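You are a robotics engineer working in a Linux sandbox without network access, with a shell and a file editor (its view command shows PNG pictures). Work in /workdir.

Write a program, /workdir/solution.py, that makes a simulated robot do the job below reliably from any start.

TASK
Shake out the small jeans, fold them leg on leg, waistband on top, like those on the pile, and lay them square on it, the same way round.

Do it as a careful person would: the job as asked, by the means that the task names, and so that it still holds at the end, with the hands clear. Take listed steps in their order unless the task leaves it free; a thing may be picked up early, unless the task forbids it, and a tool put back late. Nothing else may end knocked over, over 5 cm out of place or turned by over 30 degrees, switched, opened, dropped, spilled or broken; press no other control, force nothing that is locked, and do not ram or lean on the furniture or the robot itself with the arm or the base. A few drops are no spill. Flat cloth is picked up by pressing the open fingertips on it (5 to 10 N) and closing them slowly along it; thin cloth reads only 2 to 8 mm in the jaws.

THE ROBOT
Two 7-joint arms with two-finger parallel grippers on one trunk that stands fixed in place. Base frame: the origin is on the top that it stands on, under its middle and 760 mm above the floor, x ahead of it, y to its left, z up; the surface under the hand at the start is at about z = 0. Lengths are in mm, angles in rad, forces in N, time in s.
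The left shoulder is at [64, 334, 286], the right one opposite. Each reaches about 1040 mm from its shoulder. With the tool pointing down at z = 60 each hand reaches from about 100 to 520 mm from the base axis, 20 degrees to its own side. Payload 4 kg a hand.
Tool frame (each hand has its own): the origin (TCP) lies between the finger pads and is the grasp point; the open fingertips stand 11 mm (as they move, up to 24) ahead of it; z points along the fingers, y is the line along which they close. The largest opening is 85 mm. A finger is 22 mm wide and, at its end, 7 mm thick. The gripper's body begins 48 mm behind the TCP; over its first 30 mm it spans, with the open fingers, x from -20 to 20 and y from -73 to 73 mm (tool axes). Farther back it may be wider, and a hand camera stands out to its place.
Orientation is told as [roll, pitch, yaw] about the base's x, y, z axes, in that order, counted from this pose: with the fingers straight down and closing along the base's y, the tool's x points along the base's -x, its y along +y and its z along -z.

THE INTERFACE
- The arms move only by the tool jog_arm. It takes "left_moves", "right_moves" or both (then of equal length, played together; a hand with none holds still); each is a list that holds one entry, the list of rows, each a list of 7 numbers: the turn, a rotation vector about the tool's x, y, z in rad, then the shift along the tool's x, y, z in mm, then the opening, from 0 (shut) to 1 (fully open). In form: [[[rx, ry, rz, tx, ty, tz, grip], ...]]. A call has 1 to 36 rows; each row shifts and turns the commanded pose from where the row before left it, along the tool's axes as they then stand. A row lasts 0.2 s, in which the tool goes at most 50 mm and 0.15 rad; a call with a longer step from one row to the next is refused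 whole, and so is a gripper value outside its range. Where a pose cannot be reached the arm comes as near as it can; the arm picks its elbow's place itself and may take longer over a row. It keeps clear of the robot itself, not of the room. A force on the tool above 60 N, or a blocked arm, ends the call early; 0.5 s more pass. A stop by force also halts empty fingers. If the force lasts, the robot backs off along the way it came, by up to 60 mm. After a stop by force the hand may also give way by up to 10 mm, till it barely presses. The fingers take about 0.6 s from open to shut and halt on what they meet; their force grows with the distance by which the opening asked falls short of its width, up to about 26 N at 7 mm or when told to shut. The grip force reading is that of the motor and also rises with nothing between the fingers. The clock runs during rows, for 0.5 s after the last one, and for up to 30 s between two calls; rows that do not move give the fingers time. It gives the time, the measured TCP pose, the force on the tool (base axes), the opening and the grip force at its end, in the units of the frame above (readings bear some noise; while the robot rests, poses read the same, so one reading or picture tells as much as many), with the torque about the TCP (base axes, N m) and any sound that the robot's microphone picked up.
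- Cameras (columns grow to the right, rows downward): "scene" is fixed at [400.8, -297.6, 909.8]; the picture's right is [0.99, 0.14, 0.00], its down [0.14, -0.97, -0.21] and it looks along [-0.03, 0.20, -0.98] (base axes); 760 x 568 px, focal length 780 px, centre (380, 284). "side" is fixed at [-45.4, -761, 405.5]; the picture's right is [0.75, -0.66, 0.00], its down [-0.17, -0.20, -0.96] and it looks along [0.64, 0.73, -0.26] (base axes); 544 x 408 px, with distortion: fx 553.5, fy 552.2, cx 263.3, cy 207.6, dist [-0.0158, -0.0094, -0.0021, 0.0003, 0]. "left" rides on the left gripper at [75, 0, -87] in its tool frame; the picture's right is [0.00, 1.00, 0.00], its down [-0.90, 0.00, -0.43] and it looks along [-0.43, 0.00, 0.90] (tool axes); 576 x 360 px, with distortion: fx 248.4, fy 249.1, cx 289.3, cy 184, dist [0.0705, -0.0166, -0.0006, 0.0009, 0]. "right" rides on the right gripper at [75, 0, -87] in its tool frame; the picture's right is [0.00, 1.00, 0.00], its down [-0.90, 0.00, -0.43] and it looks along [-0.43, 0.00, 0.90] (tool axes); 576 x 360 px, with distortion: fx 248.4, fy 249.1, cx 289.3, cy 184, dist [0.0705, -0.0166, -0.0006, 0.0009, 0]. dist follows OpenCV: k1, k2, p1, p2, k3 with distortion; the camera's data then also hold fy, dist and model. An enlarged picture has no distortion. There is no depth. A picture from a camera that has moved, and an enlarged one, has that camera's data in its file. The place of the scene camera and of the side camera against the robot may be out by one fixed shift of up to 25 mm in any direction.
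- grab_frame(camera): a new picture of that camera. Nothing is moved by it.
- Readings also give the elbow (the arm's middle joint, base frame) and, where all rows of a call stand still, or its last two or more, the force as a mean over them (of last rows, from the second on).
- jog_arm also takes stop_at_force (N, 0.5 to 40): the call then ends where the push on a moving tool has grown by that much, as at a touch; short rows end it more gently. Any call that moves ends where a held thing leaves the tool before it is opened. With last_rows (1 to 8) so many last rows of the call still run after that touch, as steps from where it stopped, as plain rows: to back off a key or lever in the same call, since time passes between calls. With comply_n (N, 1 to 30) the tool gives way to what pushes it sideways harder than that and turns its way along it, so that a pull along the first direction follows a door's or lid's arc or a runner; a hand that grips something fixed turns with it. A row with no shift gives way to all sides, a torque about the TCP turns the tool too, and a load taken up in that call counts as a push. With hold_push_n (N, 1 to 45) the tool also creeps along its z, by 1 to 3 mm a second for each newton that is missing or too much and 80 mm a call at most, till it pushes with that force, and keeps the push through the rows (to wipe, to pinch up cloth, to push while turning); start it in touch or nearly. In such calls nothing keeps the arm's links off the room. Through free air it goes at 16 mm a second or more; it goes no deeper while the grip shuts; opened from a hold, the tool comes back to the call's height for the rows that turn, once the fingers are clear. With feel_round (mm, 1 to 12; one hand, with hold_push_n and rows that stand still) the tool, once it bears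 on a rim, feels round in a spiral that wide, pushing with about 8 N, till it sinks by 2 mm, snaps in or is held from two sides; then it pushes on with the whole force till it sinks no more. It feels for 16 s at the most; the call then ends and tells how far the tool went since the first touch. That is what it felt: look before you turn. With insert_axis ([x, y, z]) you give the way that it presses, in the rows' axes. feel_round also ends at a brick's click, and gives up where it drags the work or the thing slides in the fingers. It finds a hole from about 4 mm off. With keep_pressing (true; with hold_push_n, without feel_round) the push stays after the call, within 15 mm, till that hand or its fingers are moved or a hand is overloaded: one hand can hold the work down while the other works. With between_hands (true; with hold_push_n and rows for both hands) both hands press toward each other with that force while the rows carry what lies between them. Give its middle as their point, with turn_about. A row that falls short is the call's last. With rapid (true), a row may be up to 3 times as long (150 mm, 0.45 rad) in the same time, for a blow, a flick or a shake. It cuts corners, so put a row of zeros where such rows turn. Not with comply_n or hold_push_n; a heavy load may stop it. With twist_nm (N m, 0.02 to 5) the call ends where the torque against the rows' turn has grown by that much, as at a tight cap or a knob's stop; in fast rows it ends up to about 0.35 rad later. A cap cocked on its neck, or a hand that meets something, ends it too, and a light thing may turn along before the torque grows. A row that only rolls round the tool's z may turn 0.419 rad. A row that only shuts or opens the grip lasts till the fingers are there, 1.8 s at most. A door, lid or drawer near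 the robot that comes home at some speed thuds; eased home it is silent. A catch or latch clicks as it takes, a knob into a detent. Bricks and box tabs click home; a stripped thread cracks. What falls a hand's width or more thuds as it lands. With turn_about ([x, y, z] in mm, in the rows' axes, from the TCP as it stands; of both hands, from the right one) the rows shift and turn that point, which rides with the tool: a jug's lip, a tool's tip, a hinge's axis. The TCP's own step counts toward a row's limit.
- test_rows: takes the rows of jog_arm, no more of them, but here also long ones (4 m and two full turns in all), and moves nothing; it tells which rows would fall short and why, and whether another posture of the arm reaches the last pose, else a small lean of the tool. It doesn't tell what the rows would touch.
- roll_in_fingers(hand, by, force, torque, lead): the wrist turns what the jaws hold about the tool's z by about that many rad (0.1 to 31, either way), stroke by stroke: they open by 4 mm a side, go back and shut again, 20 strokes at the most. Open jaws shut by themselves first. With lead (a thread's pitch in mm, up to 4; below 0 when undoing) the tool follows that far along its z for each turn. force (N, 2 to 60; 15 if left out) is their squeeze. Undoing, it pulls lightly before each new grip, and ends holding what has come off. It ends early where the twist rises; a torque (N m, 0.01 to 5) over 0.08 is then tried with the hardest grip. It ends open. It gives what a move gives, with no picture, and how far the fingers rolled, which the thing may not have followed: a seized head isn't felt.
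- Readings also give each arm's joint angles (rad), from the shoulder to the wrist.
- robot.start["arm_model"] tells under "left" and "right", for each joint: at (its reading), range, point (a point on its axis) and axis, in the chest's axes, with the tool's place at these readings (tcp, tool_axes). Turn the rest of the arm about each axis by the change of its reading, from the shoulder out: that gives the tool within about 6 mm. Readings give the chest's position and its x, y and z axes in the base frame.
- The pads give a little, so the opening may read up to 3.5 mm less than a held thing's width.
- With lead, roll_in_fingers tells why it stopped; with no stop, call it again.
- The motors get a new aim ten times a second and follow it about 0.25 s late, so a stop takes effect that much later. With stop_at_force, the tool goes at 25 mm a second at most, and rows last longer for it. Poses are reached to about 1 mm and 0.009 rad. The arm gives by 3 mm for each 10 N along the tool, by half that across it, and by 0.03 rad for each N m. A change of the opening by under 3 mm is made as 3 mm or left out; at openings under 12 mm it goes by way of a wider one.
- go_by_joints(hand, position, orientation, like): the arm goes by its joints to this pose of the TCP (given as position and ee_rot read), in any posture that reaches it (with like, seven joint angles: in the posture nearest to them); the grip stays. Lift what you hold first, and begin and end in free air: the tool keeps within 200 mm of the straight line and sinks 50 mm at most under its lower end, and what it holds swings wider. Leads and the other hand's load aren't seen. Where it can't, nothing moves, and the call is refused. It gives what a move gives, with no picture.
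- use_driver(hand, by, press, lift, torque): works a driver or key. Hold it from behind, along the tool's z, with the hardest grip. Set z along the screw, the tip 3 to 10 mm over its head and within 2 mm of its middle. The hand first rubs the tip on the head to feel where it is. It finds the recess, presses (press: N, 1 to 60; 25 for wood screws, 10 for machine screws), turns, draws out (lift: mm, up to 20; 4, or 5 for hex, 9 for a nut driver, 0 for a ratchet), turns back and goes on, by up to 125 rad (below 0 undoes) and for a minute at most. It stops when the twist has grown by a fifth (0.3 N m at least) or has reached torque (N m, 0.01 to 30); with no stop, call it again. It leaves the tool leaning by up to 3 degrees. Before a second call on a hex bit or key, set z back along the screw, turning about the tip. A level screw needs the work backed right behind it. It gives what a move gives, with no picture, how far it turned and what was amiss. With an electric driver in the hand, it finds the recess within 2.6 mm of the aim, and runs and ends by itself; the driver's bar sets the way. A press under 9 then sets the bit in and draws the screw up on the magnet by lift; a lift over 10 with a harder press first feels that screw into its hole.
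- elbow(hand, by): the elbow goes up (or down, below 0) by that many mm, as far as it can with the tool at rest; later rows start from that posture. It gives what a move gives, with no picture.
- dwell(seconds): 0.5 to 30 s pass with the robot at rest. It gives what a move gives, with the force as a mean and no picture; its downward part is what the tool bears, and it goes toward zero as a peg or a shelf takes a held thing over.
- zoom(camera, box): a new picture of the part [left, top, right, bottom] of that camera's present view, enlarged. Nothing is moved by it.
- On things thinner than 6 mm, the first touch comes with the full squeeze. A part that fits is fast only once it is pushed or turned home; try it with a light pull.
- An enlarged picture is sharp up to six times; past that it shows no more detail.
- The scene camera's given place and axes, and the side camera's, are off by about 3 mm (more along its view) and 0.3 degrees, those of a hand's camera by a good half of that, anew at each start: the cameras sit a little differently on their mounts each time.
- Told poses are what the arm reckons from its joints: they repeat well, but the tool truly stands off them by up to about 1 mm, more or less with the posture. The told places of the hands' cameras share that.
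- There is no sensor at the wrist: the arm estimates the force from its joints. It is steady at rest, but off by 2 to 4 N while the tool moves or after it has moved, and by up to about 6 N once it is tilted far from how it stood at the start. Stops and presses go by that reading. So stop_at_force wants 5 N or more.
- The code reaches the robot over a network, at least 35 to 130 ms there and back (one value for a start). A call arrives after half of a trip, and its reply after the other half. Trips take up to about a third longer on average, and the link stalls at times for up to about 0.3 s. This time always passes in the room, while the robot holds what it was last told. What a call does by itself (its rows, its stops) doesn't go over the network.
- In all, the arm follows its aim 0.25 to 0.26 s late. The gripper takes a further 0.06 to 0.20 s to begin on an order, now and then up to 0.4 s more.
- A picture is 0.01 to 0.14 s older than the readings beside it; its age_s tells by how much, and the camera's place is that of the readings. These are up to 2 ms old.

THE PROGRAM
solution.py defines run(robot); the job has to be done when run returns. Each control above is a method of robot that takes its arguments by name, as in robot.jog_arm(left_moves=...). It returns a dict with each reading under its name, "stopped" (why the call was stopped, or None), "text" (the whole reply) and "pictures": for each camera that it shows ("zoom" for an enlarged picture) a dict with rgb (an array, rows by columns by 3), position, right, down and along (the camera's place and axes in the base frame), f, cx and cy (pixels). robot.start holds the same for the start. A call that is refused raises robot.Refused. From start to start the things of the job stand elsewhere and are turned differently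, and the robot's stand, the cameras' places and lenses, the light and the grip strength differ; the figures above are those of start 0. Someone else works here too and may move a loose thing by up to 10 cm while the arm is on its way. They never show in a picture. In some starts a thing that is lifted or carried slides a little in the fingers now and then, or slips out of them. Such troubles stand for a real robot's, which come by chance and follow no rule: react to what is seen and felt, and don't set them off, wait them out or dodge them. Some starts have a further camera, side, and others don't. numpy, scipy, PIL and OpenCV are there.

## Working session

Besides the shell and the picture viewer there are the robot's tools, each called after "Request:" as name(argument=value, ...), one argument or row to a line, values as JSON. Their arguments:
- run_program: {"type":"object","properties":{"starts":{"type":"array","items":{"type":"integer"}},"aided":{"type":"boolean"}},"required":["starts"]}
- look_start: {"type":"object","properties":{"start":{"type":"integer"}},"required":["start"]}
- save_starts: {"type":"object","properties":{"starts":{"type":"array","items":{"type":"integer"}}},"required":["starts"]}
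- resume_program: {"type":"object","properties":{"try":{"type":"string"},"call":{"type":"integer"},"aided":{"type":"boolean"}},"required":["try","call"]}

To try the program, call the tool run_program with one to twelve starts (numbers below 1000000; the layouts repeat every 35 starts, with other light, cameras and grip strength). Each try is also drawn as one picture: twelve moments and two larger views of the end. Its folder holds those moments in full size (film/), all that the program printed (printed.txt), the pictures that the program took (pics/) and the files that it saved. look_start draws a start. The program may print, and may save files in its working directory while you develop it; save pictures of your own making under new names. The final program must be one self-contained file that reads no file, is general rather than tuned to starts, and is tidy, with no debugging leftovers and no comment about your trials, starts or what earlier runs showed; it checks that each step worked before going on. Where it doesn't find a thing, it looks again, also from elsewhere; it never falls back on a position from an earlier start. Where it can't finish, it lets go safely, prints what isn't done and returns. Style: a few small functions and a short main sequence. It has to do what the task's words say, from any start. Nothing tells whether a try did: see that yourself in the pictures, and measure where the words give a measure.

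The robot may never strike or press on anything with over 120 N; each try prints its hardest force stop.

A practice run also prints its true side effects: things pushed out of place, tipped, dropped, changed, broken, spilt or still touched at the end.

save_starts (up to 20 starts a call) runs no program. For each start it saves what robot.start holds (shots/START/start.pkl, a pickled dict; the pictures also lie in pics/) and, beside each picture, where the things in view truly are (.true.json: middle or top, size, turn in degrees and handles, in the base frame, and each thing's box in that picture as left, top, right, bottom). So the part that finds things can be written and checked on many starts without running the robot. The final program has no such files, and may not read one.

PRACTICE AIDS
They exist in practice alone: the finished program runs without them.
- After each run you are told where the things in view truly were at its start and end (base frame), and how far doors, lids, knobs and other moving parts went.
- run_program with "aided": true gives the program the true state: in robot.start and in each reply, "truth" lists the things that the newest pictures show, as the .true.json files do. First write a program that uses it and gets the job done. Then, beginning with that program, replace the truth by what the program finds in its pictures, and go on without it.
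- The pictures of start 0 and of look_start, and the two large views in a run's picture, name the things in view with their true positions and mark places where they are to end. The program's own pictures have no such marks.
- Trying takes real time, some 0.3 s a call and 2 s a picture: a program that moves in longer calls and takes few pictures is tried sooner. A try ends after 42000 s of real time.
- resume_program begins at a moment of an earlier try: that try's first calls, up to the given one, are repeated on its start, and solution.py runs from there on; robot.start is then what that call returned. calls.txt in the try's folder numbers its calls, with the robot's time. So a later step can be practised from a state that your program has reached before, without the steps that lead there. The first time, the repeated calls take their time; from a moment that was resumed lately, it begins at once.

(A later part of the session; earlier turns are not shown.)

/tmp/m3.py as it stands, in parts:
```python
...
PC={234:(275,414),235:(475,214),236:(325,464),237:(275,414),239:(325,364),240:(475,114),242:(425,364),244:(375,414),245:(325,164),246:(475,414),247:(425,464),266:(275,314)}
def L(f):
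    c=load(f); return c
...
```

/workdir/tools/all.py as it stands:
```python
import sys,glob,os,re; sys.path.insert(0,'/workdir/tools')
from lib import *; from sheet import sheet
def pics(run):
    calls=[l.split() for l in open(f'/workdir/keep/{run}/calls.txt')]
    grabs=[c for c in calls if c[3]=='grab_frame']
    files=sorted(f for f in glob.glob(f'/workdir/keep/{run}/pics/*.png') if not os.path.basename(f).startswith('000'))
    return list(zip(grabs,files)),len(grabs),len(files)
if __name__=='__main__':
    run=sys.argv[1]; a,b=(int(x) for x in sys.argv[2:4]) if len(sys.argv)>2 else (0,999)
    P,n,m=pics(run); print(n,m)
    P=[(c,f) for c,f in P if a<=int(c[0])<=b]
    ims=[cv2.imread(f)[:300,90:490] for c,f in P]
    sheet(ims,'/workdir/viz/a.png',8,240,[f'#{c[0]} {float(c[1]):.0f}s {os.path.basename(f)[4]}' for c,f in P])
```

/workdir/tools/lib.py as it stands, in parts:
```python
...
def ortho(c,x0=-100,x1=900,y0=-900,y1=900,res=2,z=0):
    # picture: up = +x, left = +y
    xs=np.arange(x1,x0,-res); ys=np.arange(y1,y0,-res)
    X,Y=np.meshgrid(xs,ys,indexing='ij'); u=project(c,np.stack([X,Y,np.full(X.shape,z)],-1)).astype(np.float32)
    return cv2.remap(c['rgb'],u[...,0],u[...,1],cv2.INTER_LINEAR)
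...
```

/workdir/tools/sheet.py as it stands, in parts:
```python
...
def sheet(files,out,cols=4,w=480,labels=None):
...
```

```bash
cd /workdir; sed -n 1,400p src/c_task.py
```

```text
# ---------------------------------------------------------------- handling cloth

PUSH = 7
LEFT_REACH = -468  # the least y at which the left hand can lay cloth down
WORKING_TIME = 800  # no new attempt is begun after that many seconds
PILE_SIDES = {'right': -Y, 'far': X, 'left': Y, 'near': -X}  # in the pile's own axes
HIP = 105  # how far below the waistband the far half is taken to be folded over
WAIST_PART = 358  # the length of jeans from the waistband to what lies on the middle of the pile
WAIST_X = -112  # where the waistband is to end, along the pile


def touch(arms, spots, gap, wishes=None, z=4, slope=0):
    """Presses open fingertips on the cloth. spots: hand -> (place, line of closing)."""
    poses = pinch_poses(spots, z, wishes or {}, slope)
    arms.move(480, True, **{h: [p._replace(at=raised(p.at, z + 100), gap=gap)] for h, p in poses.items()})
    arms.move(240, True, **{h: [Pose(raised(p.at, z + 2 + 11 * np.sin(norm(p.lean))))] for h, p in poses.items()})
    arms.rest(4, spots, hold_push_n=PUSH)


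def pinch(arms, edges, gap, inset, one_sided=False, wishes=None, z=4):
    """Pinches cloth by its edges (hand -> point, way into the cloth). One-sided, the inner finger keeps its place."""
    touch(arms, {h: (at + inset * way, way) for h, (at, way) in edges.items()}, gap, wishes, z)
    gaps = np.r_[np.linspace(gap, 0, int(np.ceil(gap / 7)) + 1)[1:], 0, 0]
    shifts = one_sided * (gap - np.maximum(gaps, 6)) / 2
    arms.play({h: [arms.pose(h)._replace(at=arms.pose(h).at + shift * raised(way), gap=g) for g, shift in zip(gaps, shifts)]
               for h, (_, way) in edges.items()}, hold_push_n=PUSH)


def lift_clear(arms, hands):
    arms.move(300, **{h: [arms.shifted(h, 50 * UP), arms.shifted(h, 110 * UP)._replace(gap=FULL)] for h in hands})


def release(arms, hands):
    arms.play({h: [arms.pose(h)._replace(gap=50)] for h in hands})
    lift_clear(arms, hands)


def stroke_out(arms, ways, gap, length, rise=0):
    """Lets go of edges that curl up into the jaws: the finger behind stays put, then strokes them out along the ways."""
    arms.play({h: [arms.pose(h)._replace(gap=14)] for h in ways})
    keys = {}
    for hand, way in ways.items():
        line = arms.turn(hand).apply((0, 1, 0))
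        aside = raised((gap / 2 - 7) * abs(line[:2] @ way) * way, (gap / 2 + 7) * abs(line[2]))
        keys[hand] = [arms.shifted(hand, aside)._replace(gap=gap), arms.shifted(hand, aside + raised(length * way, rise))]
    arms.move(70, **keys)
    lift_clear(arms, ways)


def beyond(pile, points):
    """How far points lie outside the pile."""
    return (np.abs((points - pile.centre) @ pile_axes(pile).T) - pile.half).max(-1)


def clear_inset(pile, edges, gap, inset):
    """An inset, no less than the one given, at which the open fingers miss the pile."""
    insets = np.arange(inset, inset + 60, 3)
    clear = np.all([beyond(pile, at + insets[:, None] * way) > gap / 2 + 35 for at, way in edges.values()], 0)
    check(clear.any(), 'the jeans lie against the pile')
    return insets[clear][0]


def take(arms, pile, find, gap, inset, one_sided=False, z=4):
    """Pinches the edges that find() gives and lifts them a little; after a miss, looks again and pinches deeper."""
    for deeper in (0, 8, 16):
        edges = find(arms, pile)
        pinch(arms, edges, gap, clear_inset(pile, edges, gap, inset + deeper), one_sided, z=z)
        if all(map(arms.holds, edges)):
            try:
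                return arms.move(240, **{h: [arms.shifted(h, 40 * UP)] for h in edges})
            except Trouble as trouble:
                print('Pinching again:', trouble)
        release(arms, edges)
    raise Trouble('the fingers do not catch the cloth')


def park(arms):
    for hand in HANDS:
        with suppress(arms.robot.Refused):
            arms.swing(hand, look_pose(hand, np.array([450, 330 * SIDE[hand]])))


def put_down(arms, pile):
    """Trails whatever hangs from the hands along the free part of the table, lets go and takes the hands away."""
    hanging = [h for h in HANDS if arms.holds(h) and arms.pose(h).at[2] > 100]
    start, end = pile.centre[1] - 230, max(pile.centre[1] - 720, -430)
    keys = {h: [look_pose(h, np.array([450, (start + end) / 2 + 520 * SIDE[h]]))] for h in HANDS}
    for hand in hanging:
        x = lane(pile) + (105 * SIDE[hand] if len(hanging) == 2 else 30)
        height = max(arms.pose(hand).at[2], 300)
        keys[hand] = [Pose((x, start, height), None, UPRIGHT), Pose((x, start - 130, height * .8)), Pose((x, end, 50))]
    with suppress(Trouble, arms.robot.Refused):
        if hanging:
            arms.move(260, **keys)
    with suppress(Trouble, arms.robot.Refused):
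        arms.play({h: [arms.pose(h)._replace(gap=FULL)] * 2 for h in HANDS})
        low = {h: [arms.shifted(h, 130 * UP)] for h in HANDS if arms.pose(h).at[2] < 200}
        if low:
            arms.move(240, **low)
    park(arms)


# ---------------------------------------------------------------- looking

def above(pile):
    """The spot from which the left hand sees the pile best."""
    return np.maximum(pile.centre + 50 * X, (340, -np.inf))


def find_pile(arms, spots):
    """Looks for the pile from the given spots in turn, then closely from above it."""
    for spot in spots:
        picture, = arms.look(left=np.array(spot))
        pile = pile_in(picture)
        if pile:
            picture, = arms.look(360, left=above(pile))
            pile = pile_in(picture)
        if pile:
            turned = stitching(picture, pile, 1) > 2 * max(stitching(picture, pile, -1), .04)
            return pile._replace(along=-pile.along) if turned else pile
    raise Trouble('the pile is not in sight')


def follow_pile(arms, pile):
    """The pile as it stands now."""
    seen = pile_in(arms.look(360, left=above(pile))[0]) or pile
    return seen._replace(along=seen.along * np.sign(seen.along @ pile.along))


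def lane(pile):
    """The x of the line beside the pile along which the jeans are laid out."""
    return min(pile.centre[0] + 125, 400)


def look_along(arms, pile, x):
    """Both hands' pictures of the table beside the pile, along the line at x."""
    return arms.look(left=np.array([x + 35, pile.centre[1] - 250]), right=np.array([x + 35, pile.centre[1] - 740]))


def scan(arms, pile, z=6, x=None):
    """The jeans as they lie along the lane, or along another x."""
    return denim_in(look_along(arms, pile, x or lane(pile)), z, pile)[0]


def find_loose_end(arms, pile):
    tip, way = loose_end(scan(arms, pile, 15, max(scan(arms, pile)[:, 0].mean(), 350)))
    arms.look(left=np.array([450, max(tip[1], 0) + 330]))
    return {'right': (tip + 25 * way, left_of(unit(outward('right', tip))))}


def find_far_leg(arms, pile):
    points = scan(arms, pile)
    corner = points[np.argmax(points @ (X / 2 - Y))]
    return {'right': (points[distance(points, corner) < 110].mean(0), Y)}


def find_tail(arms, pile):
    """The end of the leg that trails behind the right hand."""
    y = arms.pose('right').at[1]
    end, way = leg_end(denim_in(arms.look(left=np.array([480, y + 300])), 6, pile)[0], Y)
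    check(end[1] > y + 180, 'no leg trails on the table')
    return {'left': (end, -way)}


def find_waist(arms, pile, again):
    """Where to pinch the waistband: by its corners; when it is taken again, clear of a hip that lies turned over."""
    points = scan(arms, pile)
    check(waist_open(points), 'the waistband does not lie open')
    normal, near, far = waist_edge(points, Y)
    hips = spans(points, (near + far) / 2, -normal, [130])[0] * (-1, 1) - distance(near, far) / 2
    inward = np.where(hips == hips.min(), 62, 28) if again and hips.min() < 12 else (38, 38)
    across = toward(near, far)
    return {'right': (near + inward[0] * across, -normal), 'left': (far - inward[1] * across, -normal)}


def find_hems(arms, pile):
    points = scan(arms, pile)
    depth = points[:, 1].max() - points[:, 1]
    band = points[(depth > 150) & (depth < 230), 0]
    check(len(band) and np.ptp(band) > 170, 'the legs do not lie side by side')
    side = np.sign(points[:, 0] - (band.min() + band.max()) / 2)
    ends = {h: leg_end(points[(side == SIDE[h]) & (depth < 300)], Y) for h in HANDS}
    check(abs(ends['left'][0] - ends['right'][0])[1] < 120, 'the legs do not lie side by side')
    return {h: (end, -way) for h, (end, way) in ends.items()}


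def lies_flat(points, slack=0):
    """Whether a patch has the length and, all along, the width of jeans that lie open, waist toward the pile."""
    normal, near, far = waist_edge(points, Y)
    depth = ((near + far) / 2 - points) @ normal
    least = {30: 243, 100: 278, 160: 284, 380: 263, 460: 240, 540: 216, 620: 160}
    widths = np.array([(np.abs(depth - station - .5) < 10).sum() * CELL ** 2 / 20 for station in least])
    margins = [depth.max() - 672, 745 - depth.max(), distance(near, far) - 244, 280 - distance(near, far),
               22 - bulge(points, near, far), *(widths - list(least.values()))]
    return min(margins) > -slack


def find_fold(arms, pile):
    """For each hand, a point on the outer seam of the far leg and its match on the near leg."""
    points = scan(arms, pile)
    check(lies_flat(points, 10), 'the jeans do not lie flat')
    normal, near, far = waist_edge(points, Y)
    middle, across = (near + far) / 2, left_of(-normal)
    goal, start = middle - HIP * normal + spans(points, middle, -normal, [HIP]).T * across
    near_hem, far_hem = (points[np.argmax(points @ (side * across - normal))] for side in (-1, 1))
    hem = far_hem + 25 * toward(far_hem, start)
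    return {'left': (start, goal), 'right': (hem, goal + distance(start, hem) * toward(goal, near_hem))}


def find_strip(arms, pile):
    """The middles of the waistband and of the hems, once the jeans are folded leg on leg."""
    points = scan(arms, pile, 10)
    waist, hem = (leg_end(points, way)[0] for way in (Y, -Y))
    check(665 < distance(waist, hem) < 760, 'the legs do not lie on each other')
    edges = spans(points, waist, toward(waist, hem), np.arange(20, 660, 20))
    check(np.ptp(edges) < 212, 'the legs do not lie on each other')
    return waist, hem


def overhang(arms, pile, side):
    """Looks down one side of the pile: how far cloth sticks out, the points that stick out most, and the picture."""
    spot = pile.centre + (side * pile.half + (60 * abs(side[1]), 0)) @ pile_axes(pile)
    picture, = arms.look(400, left=np.maximum(spot, (220, -np.inf)))
    points = min(denim_in([picture], PILE_TOP + 25), key=lambda patch: distance(patch.mean(0), pile.centre))
    out = (points - pile.centre) @ (side @ pile_axes(pile)) - abs(side @ pile.half)
    return out.max(), points[out > out.max() - 10], picture


# ---------------------------------------------------------------- the steps

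def past_shoulder(y, z):
    """The least x at which the right hand gets past its own shoulder."""
    x0, y0, _ = SHOULDER['right']
    return x0 + np.sqrt(max(min(z / 2, 310) ** 2 - (y - y0) ** 2, 0))


def sway(arms):
    """Swings both hands to and fro."""
    rest = {h: arms.pose(h) for h in HANDS}
    rows = [rest]
    for offset in [(0, -135, 0), (0, 0, 0)] * 4:
        row = {h: pose._replace(at=pose.at + offset) for h, pose in rest.items()}
        for hand, other in (HANDS[::-1], HANDS) * any(offset):
            row[hand] = eased(hand, row[hand], posture(other, *row[other][:3])[0])
        for hand, last in rows[-1].items():
            step = row[hand].lean - last.lean
            row[hand] = row[hand]._replace(lean=last.lean + step * min(1, .42 / norm(step)[0]))
        rows.append(row)
    arms.play({h: [row[h] for row in rows[1:]] for h in HANDS}, rapid=True)


def flick(arms):
    """Snaps the cloth up and down from the wrists."""
    rows = {}
    for hand in HANDS:
        rest = arms.pose(hand)
        lean = rest.lean * (1 + .22 / norm(rest.lean))
        rise = TOOL * (tool_axes(rest.yaw, lean)[1] - tool_axes(rest.yaw, rest.lean)[1])
        rows[hand] = [rest._replace(at=rest.at + rise, lean=lean), rest] * 6
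    arms.play(rows, rapid=True)


def shake_and_lay(arms, pile, half, length, start, lower=20):
    """Shakes the jeans, which hang that long, with the hands side by side; lays them along the lane from y = start on.

    High up, the hands tip about the edge that they hold, and the left one stays that much lower.
    A dip onto the table stops the swinging. Tells the y at which the hands end.
    """
    def along_lane(hand, y, z, tip):
        yaw = np.pi * np.round(arms.pose(hand).yaw / np.pi)
        at = np.array([max(lane(pile), past_shoulder(y, z) + half) + half * SIDE[hand], y, z])
        if hand == 'right':
            return Pose(at, yaw, 1.1 * tip * Y - .35 * (1 - tip) * (z > 100) * X)
        return Pose(at - lower * tip * UP, yaw + .45 * tip, 1.6 * tip * unit(.45 - np.pi / 2))

    def through(speed, *places):
        arms.move(speed, **{h: [along_lane(h, *place) for place in places] for h in HANDS})

    check(all(map(arms.holds, HANDS)), 'the jeans slipped from a hand')
    beside, end = pile.centre[1] - 105, max(start - length - 15, LEFT_REACH)
    top = length + PILE_TOP * (start > beside)
    arms.move(350, **{h: [arms.shifted(h, 100 * UP * (arms.pose(h).at[2] < 200)), along_lane(h, beside, length + 95, 1),
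                          along_lane(h, max(start, beside), length + 95, 1)] for h in HANDS})
    sway(arms)
    flick(arms)
    through(220, (start, top - 90, 1))
    arms.tuck_elbow()
    through(120, (start, top + 45, 1))
    bend, last = np.array([start - 165, top - 75, .6]), np.array([end + 60, max(length - start + end + 70, 60), 0])
    through(220, (start - 70, top - 5, .87), bend, (bend + last) / 2 * (1, 1, .5))
    arms.tuck_elbow(.3)
    through(220, last, (end, 12, 0))
    return end


def trail(arms, pile, height):
    """Hangs the jeans from the right hand and lowers them on the move, till the lowest leg trails on the table."""
    y = min(-420, pile.centre[1] - 560)
    for z in (height, 765):
        top = np.array([410, y + 480, z])
        way = outward('right', top)
        arms.move(400, right=[arms.shifted('right', 160 * UP * (z == height)), Pose(top, way, 1.9 * unit(way))],
                  left=[Pose(), look_pose('left', np.array([450, 400]))])
        arms.rest(3, ['right'])
        arms.move(200, right=[Pose(top - (0, 130, 50)), Pose(top - (0, 480, 235), 0., 1.42 * unit(-.7))],
                  left=[Pose(), look_pose('left', np.array([480, y + 300]))])
        with suppress(Trouble):
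            return find_tail(arms, pile)
    raise Trouble('no leg trails on the table')


def open_waist(arms, pile):
    """Takes one end of the jeans, then the leg that hangs lowest as well, and lays them out by these two.

    While the waistband does not fall open, begins again with that leg, which is held higher up and so hangs less long.
    """
    for find, less in [(find_loose_end, 0)] + [(find_far_leg, 50)] * 2:
        take(arms, pile, find, 60, 0, z=8)
        trail(arms, pile, 1065 - 2 * less)
        take(arms, pile, find_tail, 50, 125)
        arms.move(350, right=[Pose((540, arms.pose('right').at[1] + 190, 770 - less), 0., 1.3 * X)],
                  left=[arms.shifted('left', raised(60 * Y, 170))])
        shake_and_lay(arms, pile, 130, 625 - less, pile.centre[1] - 160, 70 - less)
        release(arms, HANDS)
        with suppress(Trouble):
            if waist_open(scan(arms, pile)):
                return
        print('Trailing again: the waistband does not lie open')
    raise Trouble('the waistband does not fall open')


def shortfall(pile, slight):
    """How far to shift a lay whose end the left hand cannot reach: not at all, or so that it begins well on the pile."""
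    short = LEFT_REACH + 830 - pile.centre[1]
    return max(short, 190) if short > slight else 0


def draw_on(arms, pile, y, length):
    """Presses the open fingers on the jeans at y and slides them off the pile and away from it."""
    cloth = np.vstack(denim_in(look_along(arms, pile, lane(pile)), 6))
    touch(arms, {'right': (astride(cloth, np.array([lane(pile), y])), X)}, FULL)
    now = arms.pose('right')
    steps = np.linspace(0, length, int(length / 20) + 2)[1:]
    arms.play({'right': [now._replace(at=now.at - (0, step, 0)) for step in steps]}, hold_push_n=10)
    lift_clear(arms, ['right'])


def lay_by_waist(arms, pile, again):
    """Lays the jeans out with the hems beside the pile. One hand draws them on where two cannot reach."""
    take(arms, pile, partial(find_waist, again=again), 50, 23)
    short, apart = shortfall(pile, 60), distance(*(arms.pose(h).at for h in HANDS))
    end = shake_and_lay(arms, pile, apart / 2 - 2, 660, pile.centre[1] - 155 + short)
    release(arms, HANDS)
    if short:
        draw_on(arms, pile, end + 50, short + 35)


def lay_by_hems(arms, pile):
    """Lays the jeans out likewise with the waistband beside the pile."""
    take(arms, pile, find_hems, 44, 9, one_sided=True)
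    short = shortfall(pile, 30)
    end = shake_and_lay(arms, pile, 75 if short else 105, 690, pile.centre[1] - 125 + short)
    stroke_out(arms, {h: -Y for h in HANDS}, 40, 30)
    if short:
        draw_on(arms, pile, end + 22, short + 10)


def shake_out(arms, pile):
    """Shakes the jeans by the waistband, which untwists the legs, then by the hems, until they lie flat."""
    for again in (False, True, True):
        lay_by_waist(arms, pile, again)
        lay_by_hems(arms, pile)
        if lies_flat(scan(arms, pile)):
            return
        print('Shaking again: the jeans do not lie flat')
    raise Trouble('the jeans do not come to lie flat')


def fold_legs(arms, pile):
    """Turns the far leg over onto the near one."""
    ends = {}

    def edges(*_):
        ends.update(find_fold(arms, pile))
        return {h: (start, toward(start, goal)) for h, (start, goal) in ends.items()}

    take(arms, pile, edges, 44, 9, one_sided=True)
    keys = {}
    for hand, (edge, goal) in ends.items():
        way, start = toward(edge, goal), arms.pose(hand).at[:2]
        end = goal - ((start - edge) @ way - {'left': 12, 'right': 4}[hand]) * way
        reach = distance(start, goal) / 2
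        keys[hand] = [Pose(raised(start + .7 * reach * way, .8 * reach - 10)),
                      Pose(raised(end - .7 * reach * way, .8 * reach + 5), None, UPRIGHT), Pose(raised(end, 18))]
    arms.move(160, **keys)
    stroke_out(arms, {h: toward(*ends[h]) for h in HANDS}, 40, 28)


def lift_strip(arms, pile):
    """Takes the folded jeans by both ends, through all layers.
```

View /workdir/viz/a.png

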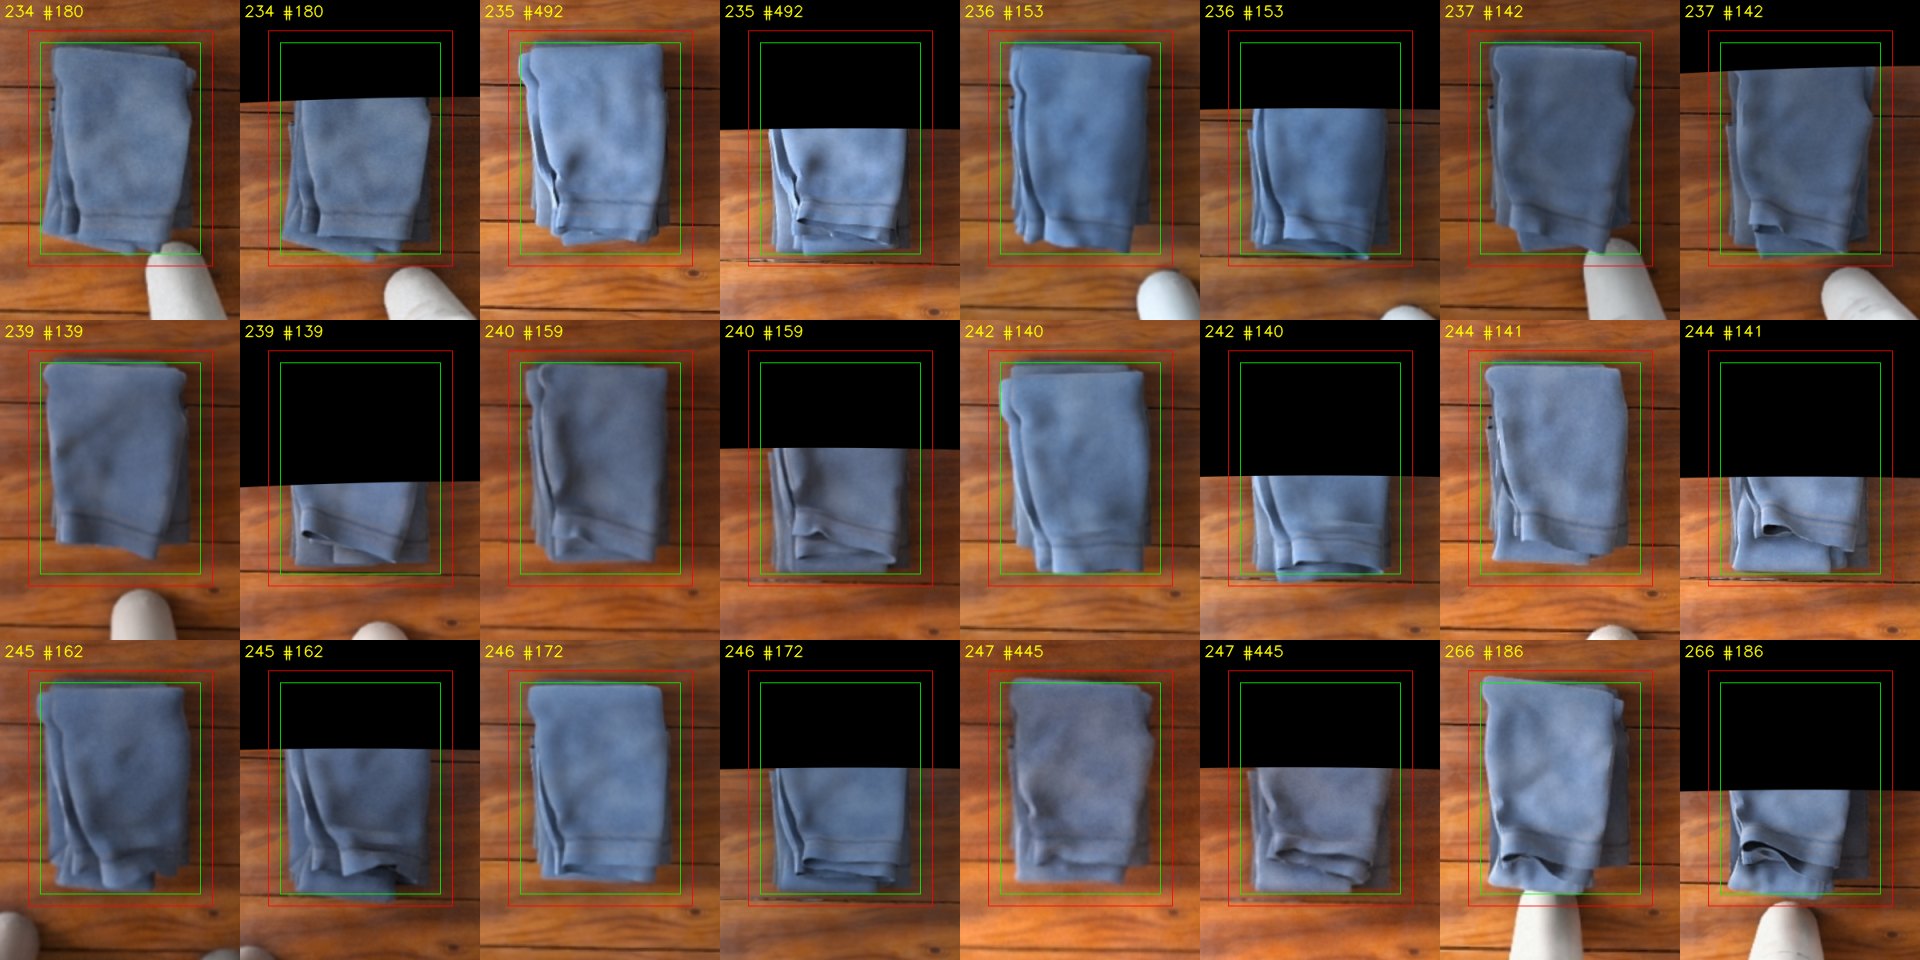

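```bash
cd /workdir; sed -n 400,600p src/c_task.py; ls keep/025_start239/film keep/025_start239/pics | head -80
```

```text
    """Takes the folded jeans by both ends, through all layers.

    Tells their length, the way from hems to waistband, how far from its end each hand holds them, and how it pinched.
    """
    lean = -np.clip((distance(pile.centre, SHOULDER['right'][:2]) - 580) / 330, 0, .7) * X
    for hem_inset in (32, 55, 72):
        waist, hem = find_strip(arms, pile)
        way = toward(hem, waist)
        inset = {'left': clear_inset(pile, {'left': (waist, -way)}, 80, 52), 'right': hem_inset}
        pinch(arms, {'left': (waist - inset['left'] * way, -way), 'right': (hem + hem_inset * way, way)}, 80, 0, True,
              {'right': lean}, 8)
        pinched = {h: arms.pose(h) for h in HANDS}
        if all(map(arms.holds, HANDS)):
            arms.move(240, **{h: [arms.shifted(h, raised(-SIDE[h] * 150 * way, 200))] for h in HANDS})
            if not left_behind(arms.picture('right'), hem, way) and arms.now['left_grip_width'] > 5.8:
                return distance(waist, hem), way, {h: inset[h] + 40 for h in HANDS}, pinched
            arms.move(200, **{h: [pose._replace(at=pose.at + 15 * UP)] for h, pose in pinched.items()})
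        print('Pinching again: the fingers have not caught all layers')
        stroke_out(arms, {h: SIDE[h] * way for h in HANDS}, 45, 60)
    raise Trouble('the fingers do not catch both legs')


def on_pile(pile, x, y, z):
    return raised(pile.centre + (x, y) @ pile_axes(pile), PILE_TOP + z)


def stack(arms, pile, length, way, held, pinched):
    """Lowers the middle of the strip onto the pile, then folds the hems in and the waistband over them."""
    def hanging(hand, reach, drop=0):
        """Where a hand holds its half of the strip over the pile, reach away from the strip's middle."""
        return on_pile(pile, 12 + SIDE[hand] * reach, -2 - drift[hand], height[hand] - drop)

    slack = {'left': WAIST_PART - held['left'], 'right': length - WAIST_PART - 10 - held['right']}
    reach = {h: 48 * np.arcsinh(slack[h] / 48) for h in HANDS}
    height = {h: np.hypot(slack[h], 48) - 48 for h in HANDS}
    turn = wrap(heading(pile.along) - heading(way))
    lean = {h: norm(pinched[h].lean) * unit(heading(pinched[h].lean) + turn) for h in HANDS}
    middle, drift = sum(arms.pose(h).at[:2] for h in HANDS) / 2, dict.fromkeys(HANDS, 0)
    arms.move(240, **{h: [Pose(raised(middle + SIDE[h] * reach[h] * way, height[h] + 115)),
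                          Pose(raised((middle + pile.centre) / 2 + SIDE[h] * reach[h] * unit(heading(way) + turn / 2),
                                      height[h] + 115), pinched[h].yaw + turn / 2),
                          Pose(hanging(h, reach[h], -37), pinched[h].yaw + turn, lean[h])] for h in HANDS})
    drift = {h: 40 * (arms.pose(h).lean - lean[h]) @ left_of(pile.along) for h in HANDS}
    arms.play({h: [arms.pose(h)._replace(at=hanging(h, reach[h], -37))] * 5 for h in HANDS})
    arms.move(120, left=[Pose(hanging('left', reach['left'])), Pose(hanging('left', 185, 75))],
              right=[Pose(hanging('right', reach['right'])), Pose(hanging('right', reach['right'], 65))])
    arms.move(140, right=[Pose(on_pile(pile, length - WAIST_PART - 281 - held['right'], -2, 26))])
    stroke_out(arms, {'right': pile.along}, 40, 80)
    arms.move(400, right=[look_pose('right', pile.centre + 60 * X - 290 * Y)])
    end = on_pile(pile, WAIST_X + held['left'], -10, 38)
    arms.move(140, left=[Pose(on_pile(pile, 100, -7, height['left'] - 45)), Pose(end)])
    room = distance(end[:2], SHOULDER['left'][:2]) - 135
    finish(arms, stroke_out, {'left': -pile.along}, 60, np.clip(room, 40, 78), 10)


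def finish(arms, touch_up, *details):
    """Gives the jeans on the pile a finishing touch. One that is cut short does no harm: the hand just comes away."""
    try:
        touch_up(arms, *details)
    except Trouble as trouble:
        print('A finishing touch was cut short:', trouble)
        arms.move(240, left=[arms.shifted('left', (25, 0, 120))._replace(gap=FULL)])


def iron(arms, pile, x):
    """Pins the top layer down at x with one finger, while the other strokes it toward the waistband."""
    touch(arms, {'left': (on_pile(pile, x, -5, 0)[:2], -pile.along)}, 8, z=PILE_TOP + 18, slope=.17)
    pinned, line = arms.pose('left'), arms.turn('left').apply((0, 1, 0))
    line *= np.sign(line[2])
    arms.play({'left': [pinned._replace(at=pinned.at + (gap - 8) / 2 * line, gap=gap) for gap in np.linspace(15, FULL, 8)]})
    lift_clear(arms, ['left'])


def press(arms, pile, x, by=0):
    """Presses the top layer down across the pile at x, and slides it by so much toward its fold."""
    touch(arms, {'left': (on_pile(pile, x, -5, 0)[:2], left_of(pile.along))}, 70, z=PILE_TOP + 30)
    if by:
        now = arms.pose('left')
        arms.play({'left': [now._replace(at=now.at + raised(step * pile.along))
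                            for step in np.linspace(0, by, int(by / 6) + 2)[1:]]}, hold_push_n=5)
    lift_clear(arms, ['left'])


def nudge(arms, pile, side, out, points, depth):
    """Pushes the points that stick out back over one side of the pile, and by depth more, as the cloth springs back."""
    way = side @ pile_axes(pile)
    aside = (points - pile.centre) @ left_of(way)
    edge = pile.centre + (abs(side @ pile.half) + 11) * way + (aside.min() + aside.max()) / 2 * left_of(way)
    pose = pinch_poses({'left': (edge + (out + 16) * way, left_of(way))}, PILE_TOP, {'left': -.1 * way})['left']
    check(norm(pose.lean) < .45, 'the hand does not reach that side of the pile')
    arms.move(480, True, left=[pose._replace(at=raised(pose.at, PILE_TOP + 110), gap=np.clip(np.ptp(aside) - 40, 14, FULL))])
    arms.move(240, True, left=[Pose(raised(pose.at, PILE_TOP + 8))])
    arms.move(50, True, left=[Pose(raised(edge - depth * way, PILE_TOP + 8))])
    arms.move(240, left=[arms.shifted('left', raised((25 + depth) * way, z)) for z in (0, 110)])


def tidy(arms, pile):
    """Strokes the waistband flat and pushes in what sticks out, until the jeans lie smooth and square."""
    for touch_up, x in ((iron, 137), (iron, 92), (press, 24)):
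        finish(arms, touch_up, pile, WAIST_X + x)
    for rounds_left in range(4, -1, -1):
        seen = {name: overhang(arms, pile, side) for name, side in PILE_SIDES.items()}
        worst = max(seen, key=lambda name: seen[name][0])
        out, points, _ = seen[worst]
        square = out < 15
        if square and rumpled(seen['right'][2], pile) < .5:
            return
        check(rounds_left and out < 75, 'the jeans do not lie smooth and square')
        if square:
            finish(arms, iron, pile, -10)
        elif worst == 'near' and rounds_left % 2 == 0:
            finish(arms, press, pile, -70, min(2 * out, 70))
        else:
            finish(arms, nudge, pile, PILE_SIDES[worst], out, points, 30 - 6 * rounds_left)


def loosen(arms, pile):
    """Lifts the jeans by their top layer, off the pile if they lie there, and trails them out so that they fall open."""
    for gap in (35, 50, 70):
        try:
            points = scan(arms, pile)
            check(len(points) * CELL ** 2 > 30000, 'the jeans lie on the pile')
            end, way = leg_end(points, Y)
            spot, z = end - clear_inset(pile, {'left': (end, -way)}, gap, 40) * way + 25 * left_of(way), 8
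            arms.look(right=np.array([450, min(spot[1] - 450, -330)]))
        except Trouble:
            spot, way, z = on_pile(pile, gap - 85, 0, 0)[:2], pile.along, PILE_TOP + 22
        with suppress(Trouble):
            pinch(arms, {'left': (spot, way)}, gap, 0, z=z)
            check(arms.holds('left'), 'the fingers do not catch the cloth')
            arms.move(300, left=[arms.shifted('left', 150 * UP), Pose((430, pile.centre[1] - 150, 850), 0.)],
                      right=[look_pose('right', np.array([450, pile.centre[1] - 740]))])
            return put_down(arms, pile)
        put_down(arms, pile)


def fold_and_stack(arms, pile):
    open_waist(arms, pile)
    shake_out(arms, pile)
    fold_legs(arms, pile)
    pile = follow_pile(arms, pile)
    stack(arms, pile, *lift_strip(arms, pile))
    tidy(arms, pile)


def run(robot):
    arms = Arms(robot)
    try:
        park(arms)
        pile = find_pile(arms, [(450, 330), (500, 80), (450, 550)])
        check(abs(pile.along[1]) < .5, 'both hands cannot reach a free stretch of table beside the pile')
    except (Trouble, robot.Refused) as trouble:
        return print('Not done, the jeans are not folded:', trouble)
    for attempt in range(8):
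        try:
            if attempt:
                loosen(arms, pile)
            fold_and_stack(arms, pile)
            return print('Done: the jeans lie folded on the pile.')
        except (Trouble, robot.Refused) as trouble:
            print('This attempt failed:', trouble)
            put_down(arms, pile)
        if arms.now['time_s'] > WORKING_TIME:
            break
    print('Not done: the jeans do not lie neatly folded on the pile.')
keep/025_start239/film:
00_0s.png
01_22s.png
02_38s.png
03_58s.png
04_84s.png
05_106s.png
06_124s.png
07_154s.png
08_188s.png
09_230s.png
10_273s.png
11_314s.png

keep/025_start239/pics:
000_left.json
000_left.png
000_right.json
000_right.png
000_scene.json
000_scene.png
000_side.json
000_side.png
005_left.json
005_left.png
007_left.json
007_left.png
011_left.json
011_left.png
012_right.json
012_right.png
015_left.json
015_left.png
016_right.json
016_right.png
019_left.json
019_left.png
032_left.json
032_left.png
033_left.json
033_left.png
060_left.json
060_left.png
061_right.json
061_right.png
062_left.json
062_left.png
063_right.json
063_right.png
088_left.json
088_left.png
089_right.json
089_right.png
113_left.json
113_left.png
114_right.json
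114_right.png
115_left.json
115_left.png
116_right.json
116_right.png
128_left.json
128_left.png
132_left.json
132_left.png
133_right.json
133_right.png
140_right.json
140_right.png
171_left.json
171_left.png
173_left.json
173_left.png
175_left.json
175_left.png
177_left.json
177_left.png
```

View /workdir/keep/025_start239/film.png

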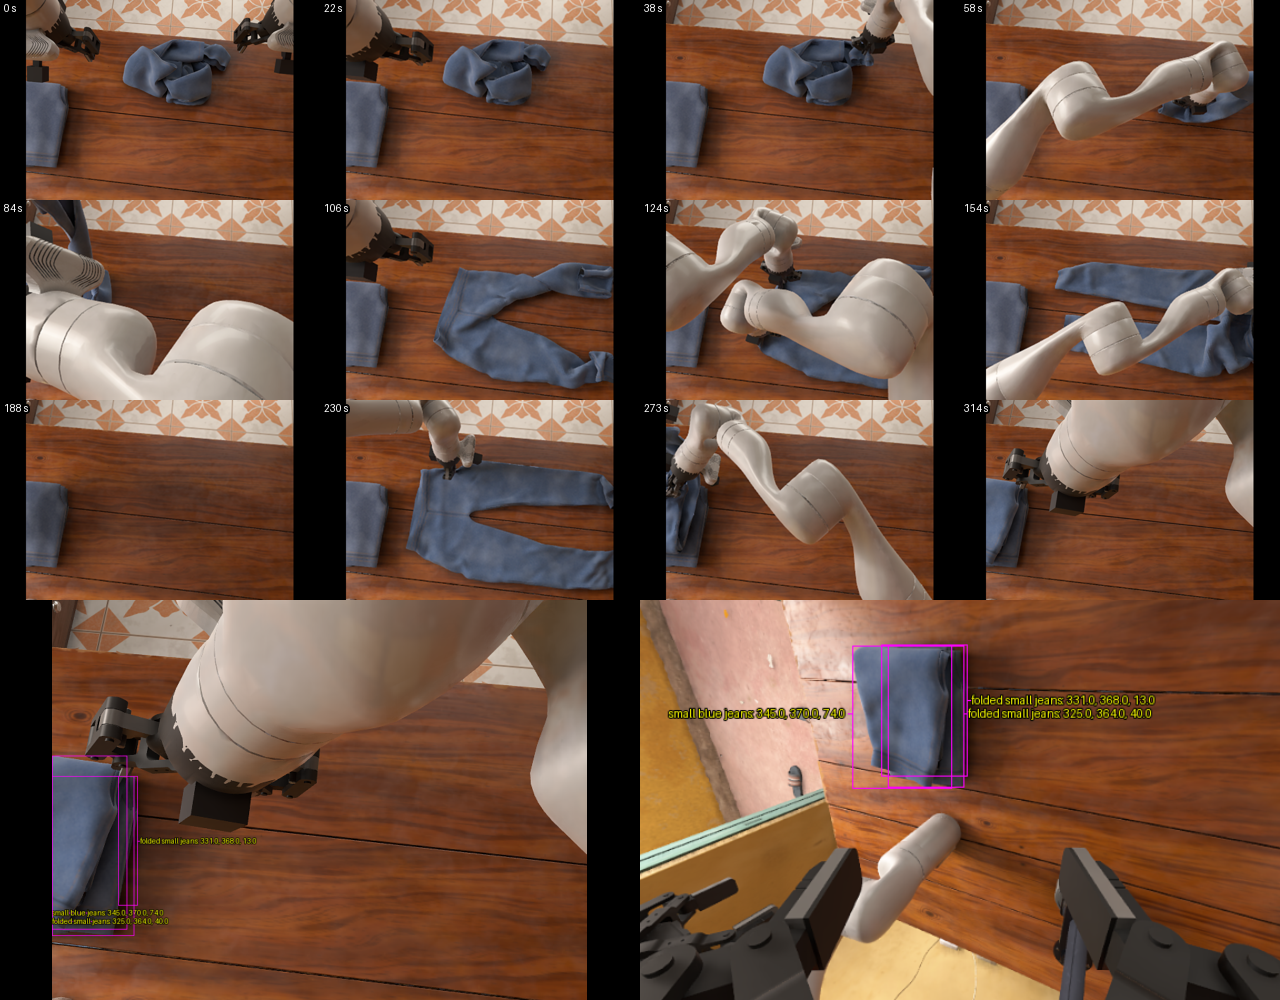

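View /workdir/keep/025_start266/film.png

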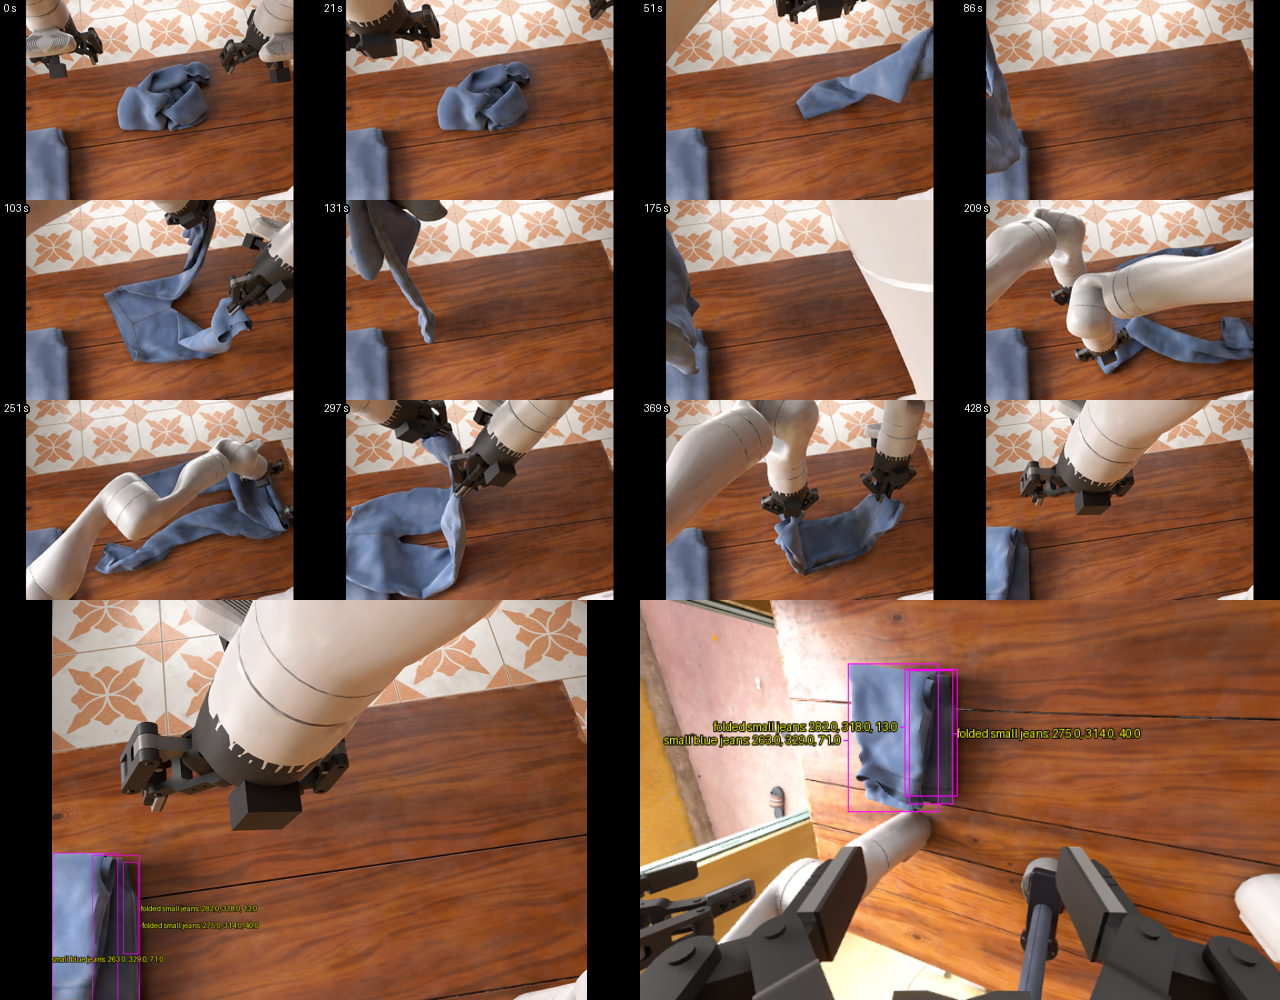

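```bash
cd /workdir; cat > /tmp/m4.py <<'E'
import sys; sys.path.insert(0,'/tmp')
from m3 import *
ims=[];labs=[]
for s in PC:
    P,_,_=pics(f'025_start{s}')
    x,y=PC[s]
    pic=L(P[-4][1])   # the view down the right side
    o=ortho(pic,x-175,x+175,y-140,y+140,.6,80)[...,::-1].copy()
    def px(X_,Y_): return (int((y+140-Y_)/.6),int((x+175-X_)/.6))
    for m,c in ((0,(0,255,0)),(15,(0,0,255)),(-25,(0,255,255))):
        cv2.rectangle(o,px(x+132+m,y+99.5+m),px(x-132-m,y-99.5-m),c,1)
    ims.append(o); labs.append(f'{s}')
sheet(ims,'/workdir/viz/b.png',4,440,labs)
E
python3 /tmp/m4.py; head -5 keep/025_start235/calls.txt | cut -c1-250; for s in 234 235 236 237 239 240 242 244 245 246 247 266; do echo "== $s"; grep -i -E "thud|stopp|refus|left the tool|blocked" keep/025_start$s/calls.txt | cut -c1-220; done
```

```text
1 7.8 s go_by_joints
2 15.6 s go_by_joints
3 15.7 s grab_frame
4 17.4 s go_by_joints
5 17.5 s grab_frame
== 234
== 235
== 236
== 237
== 239
== 240
== 242
== 244
== 245
== 246
== 247
== 266
```

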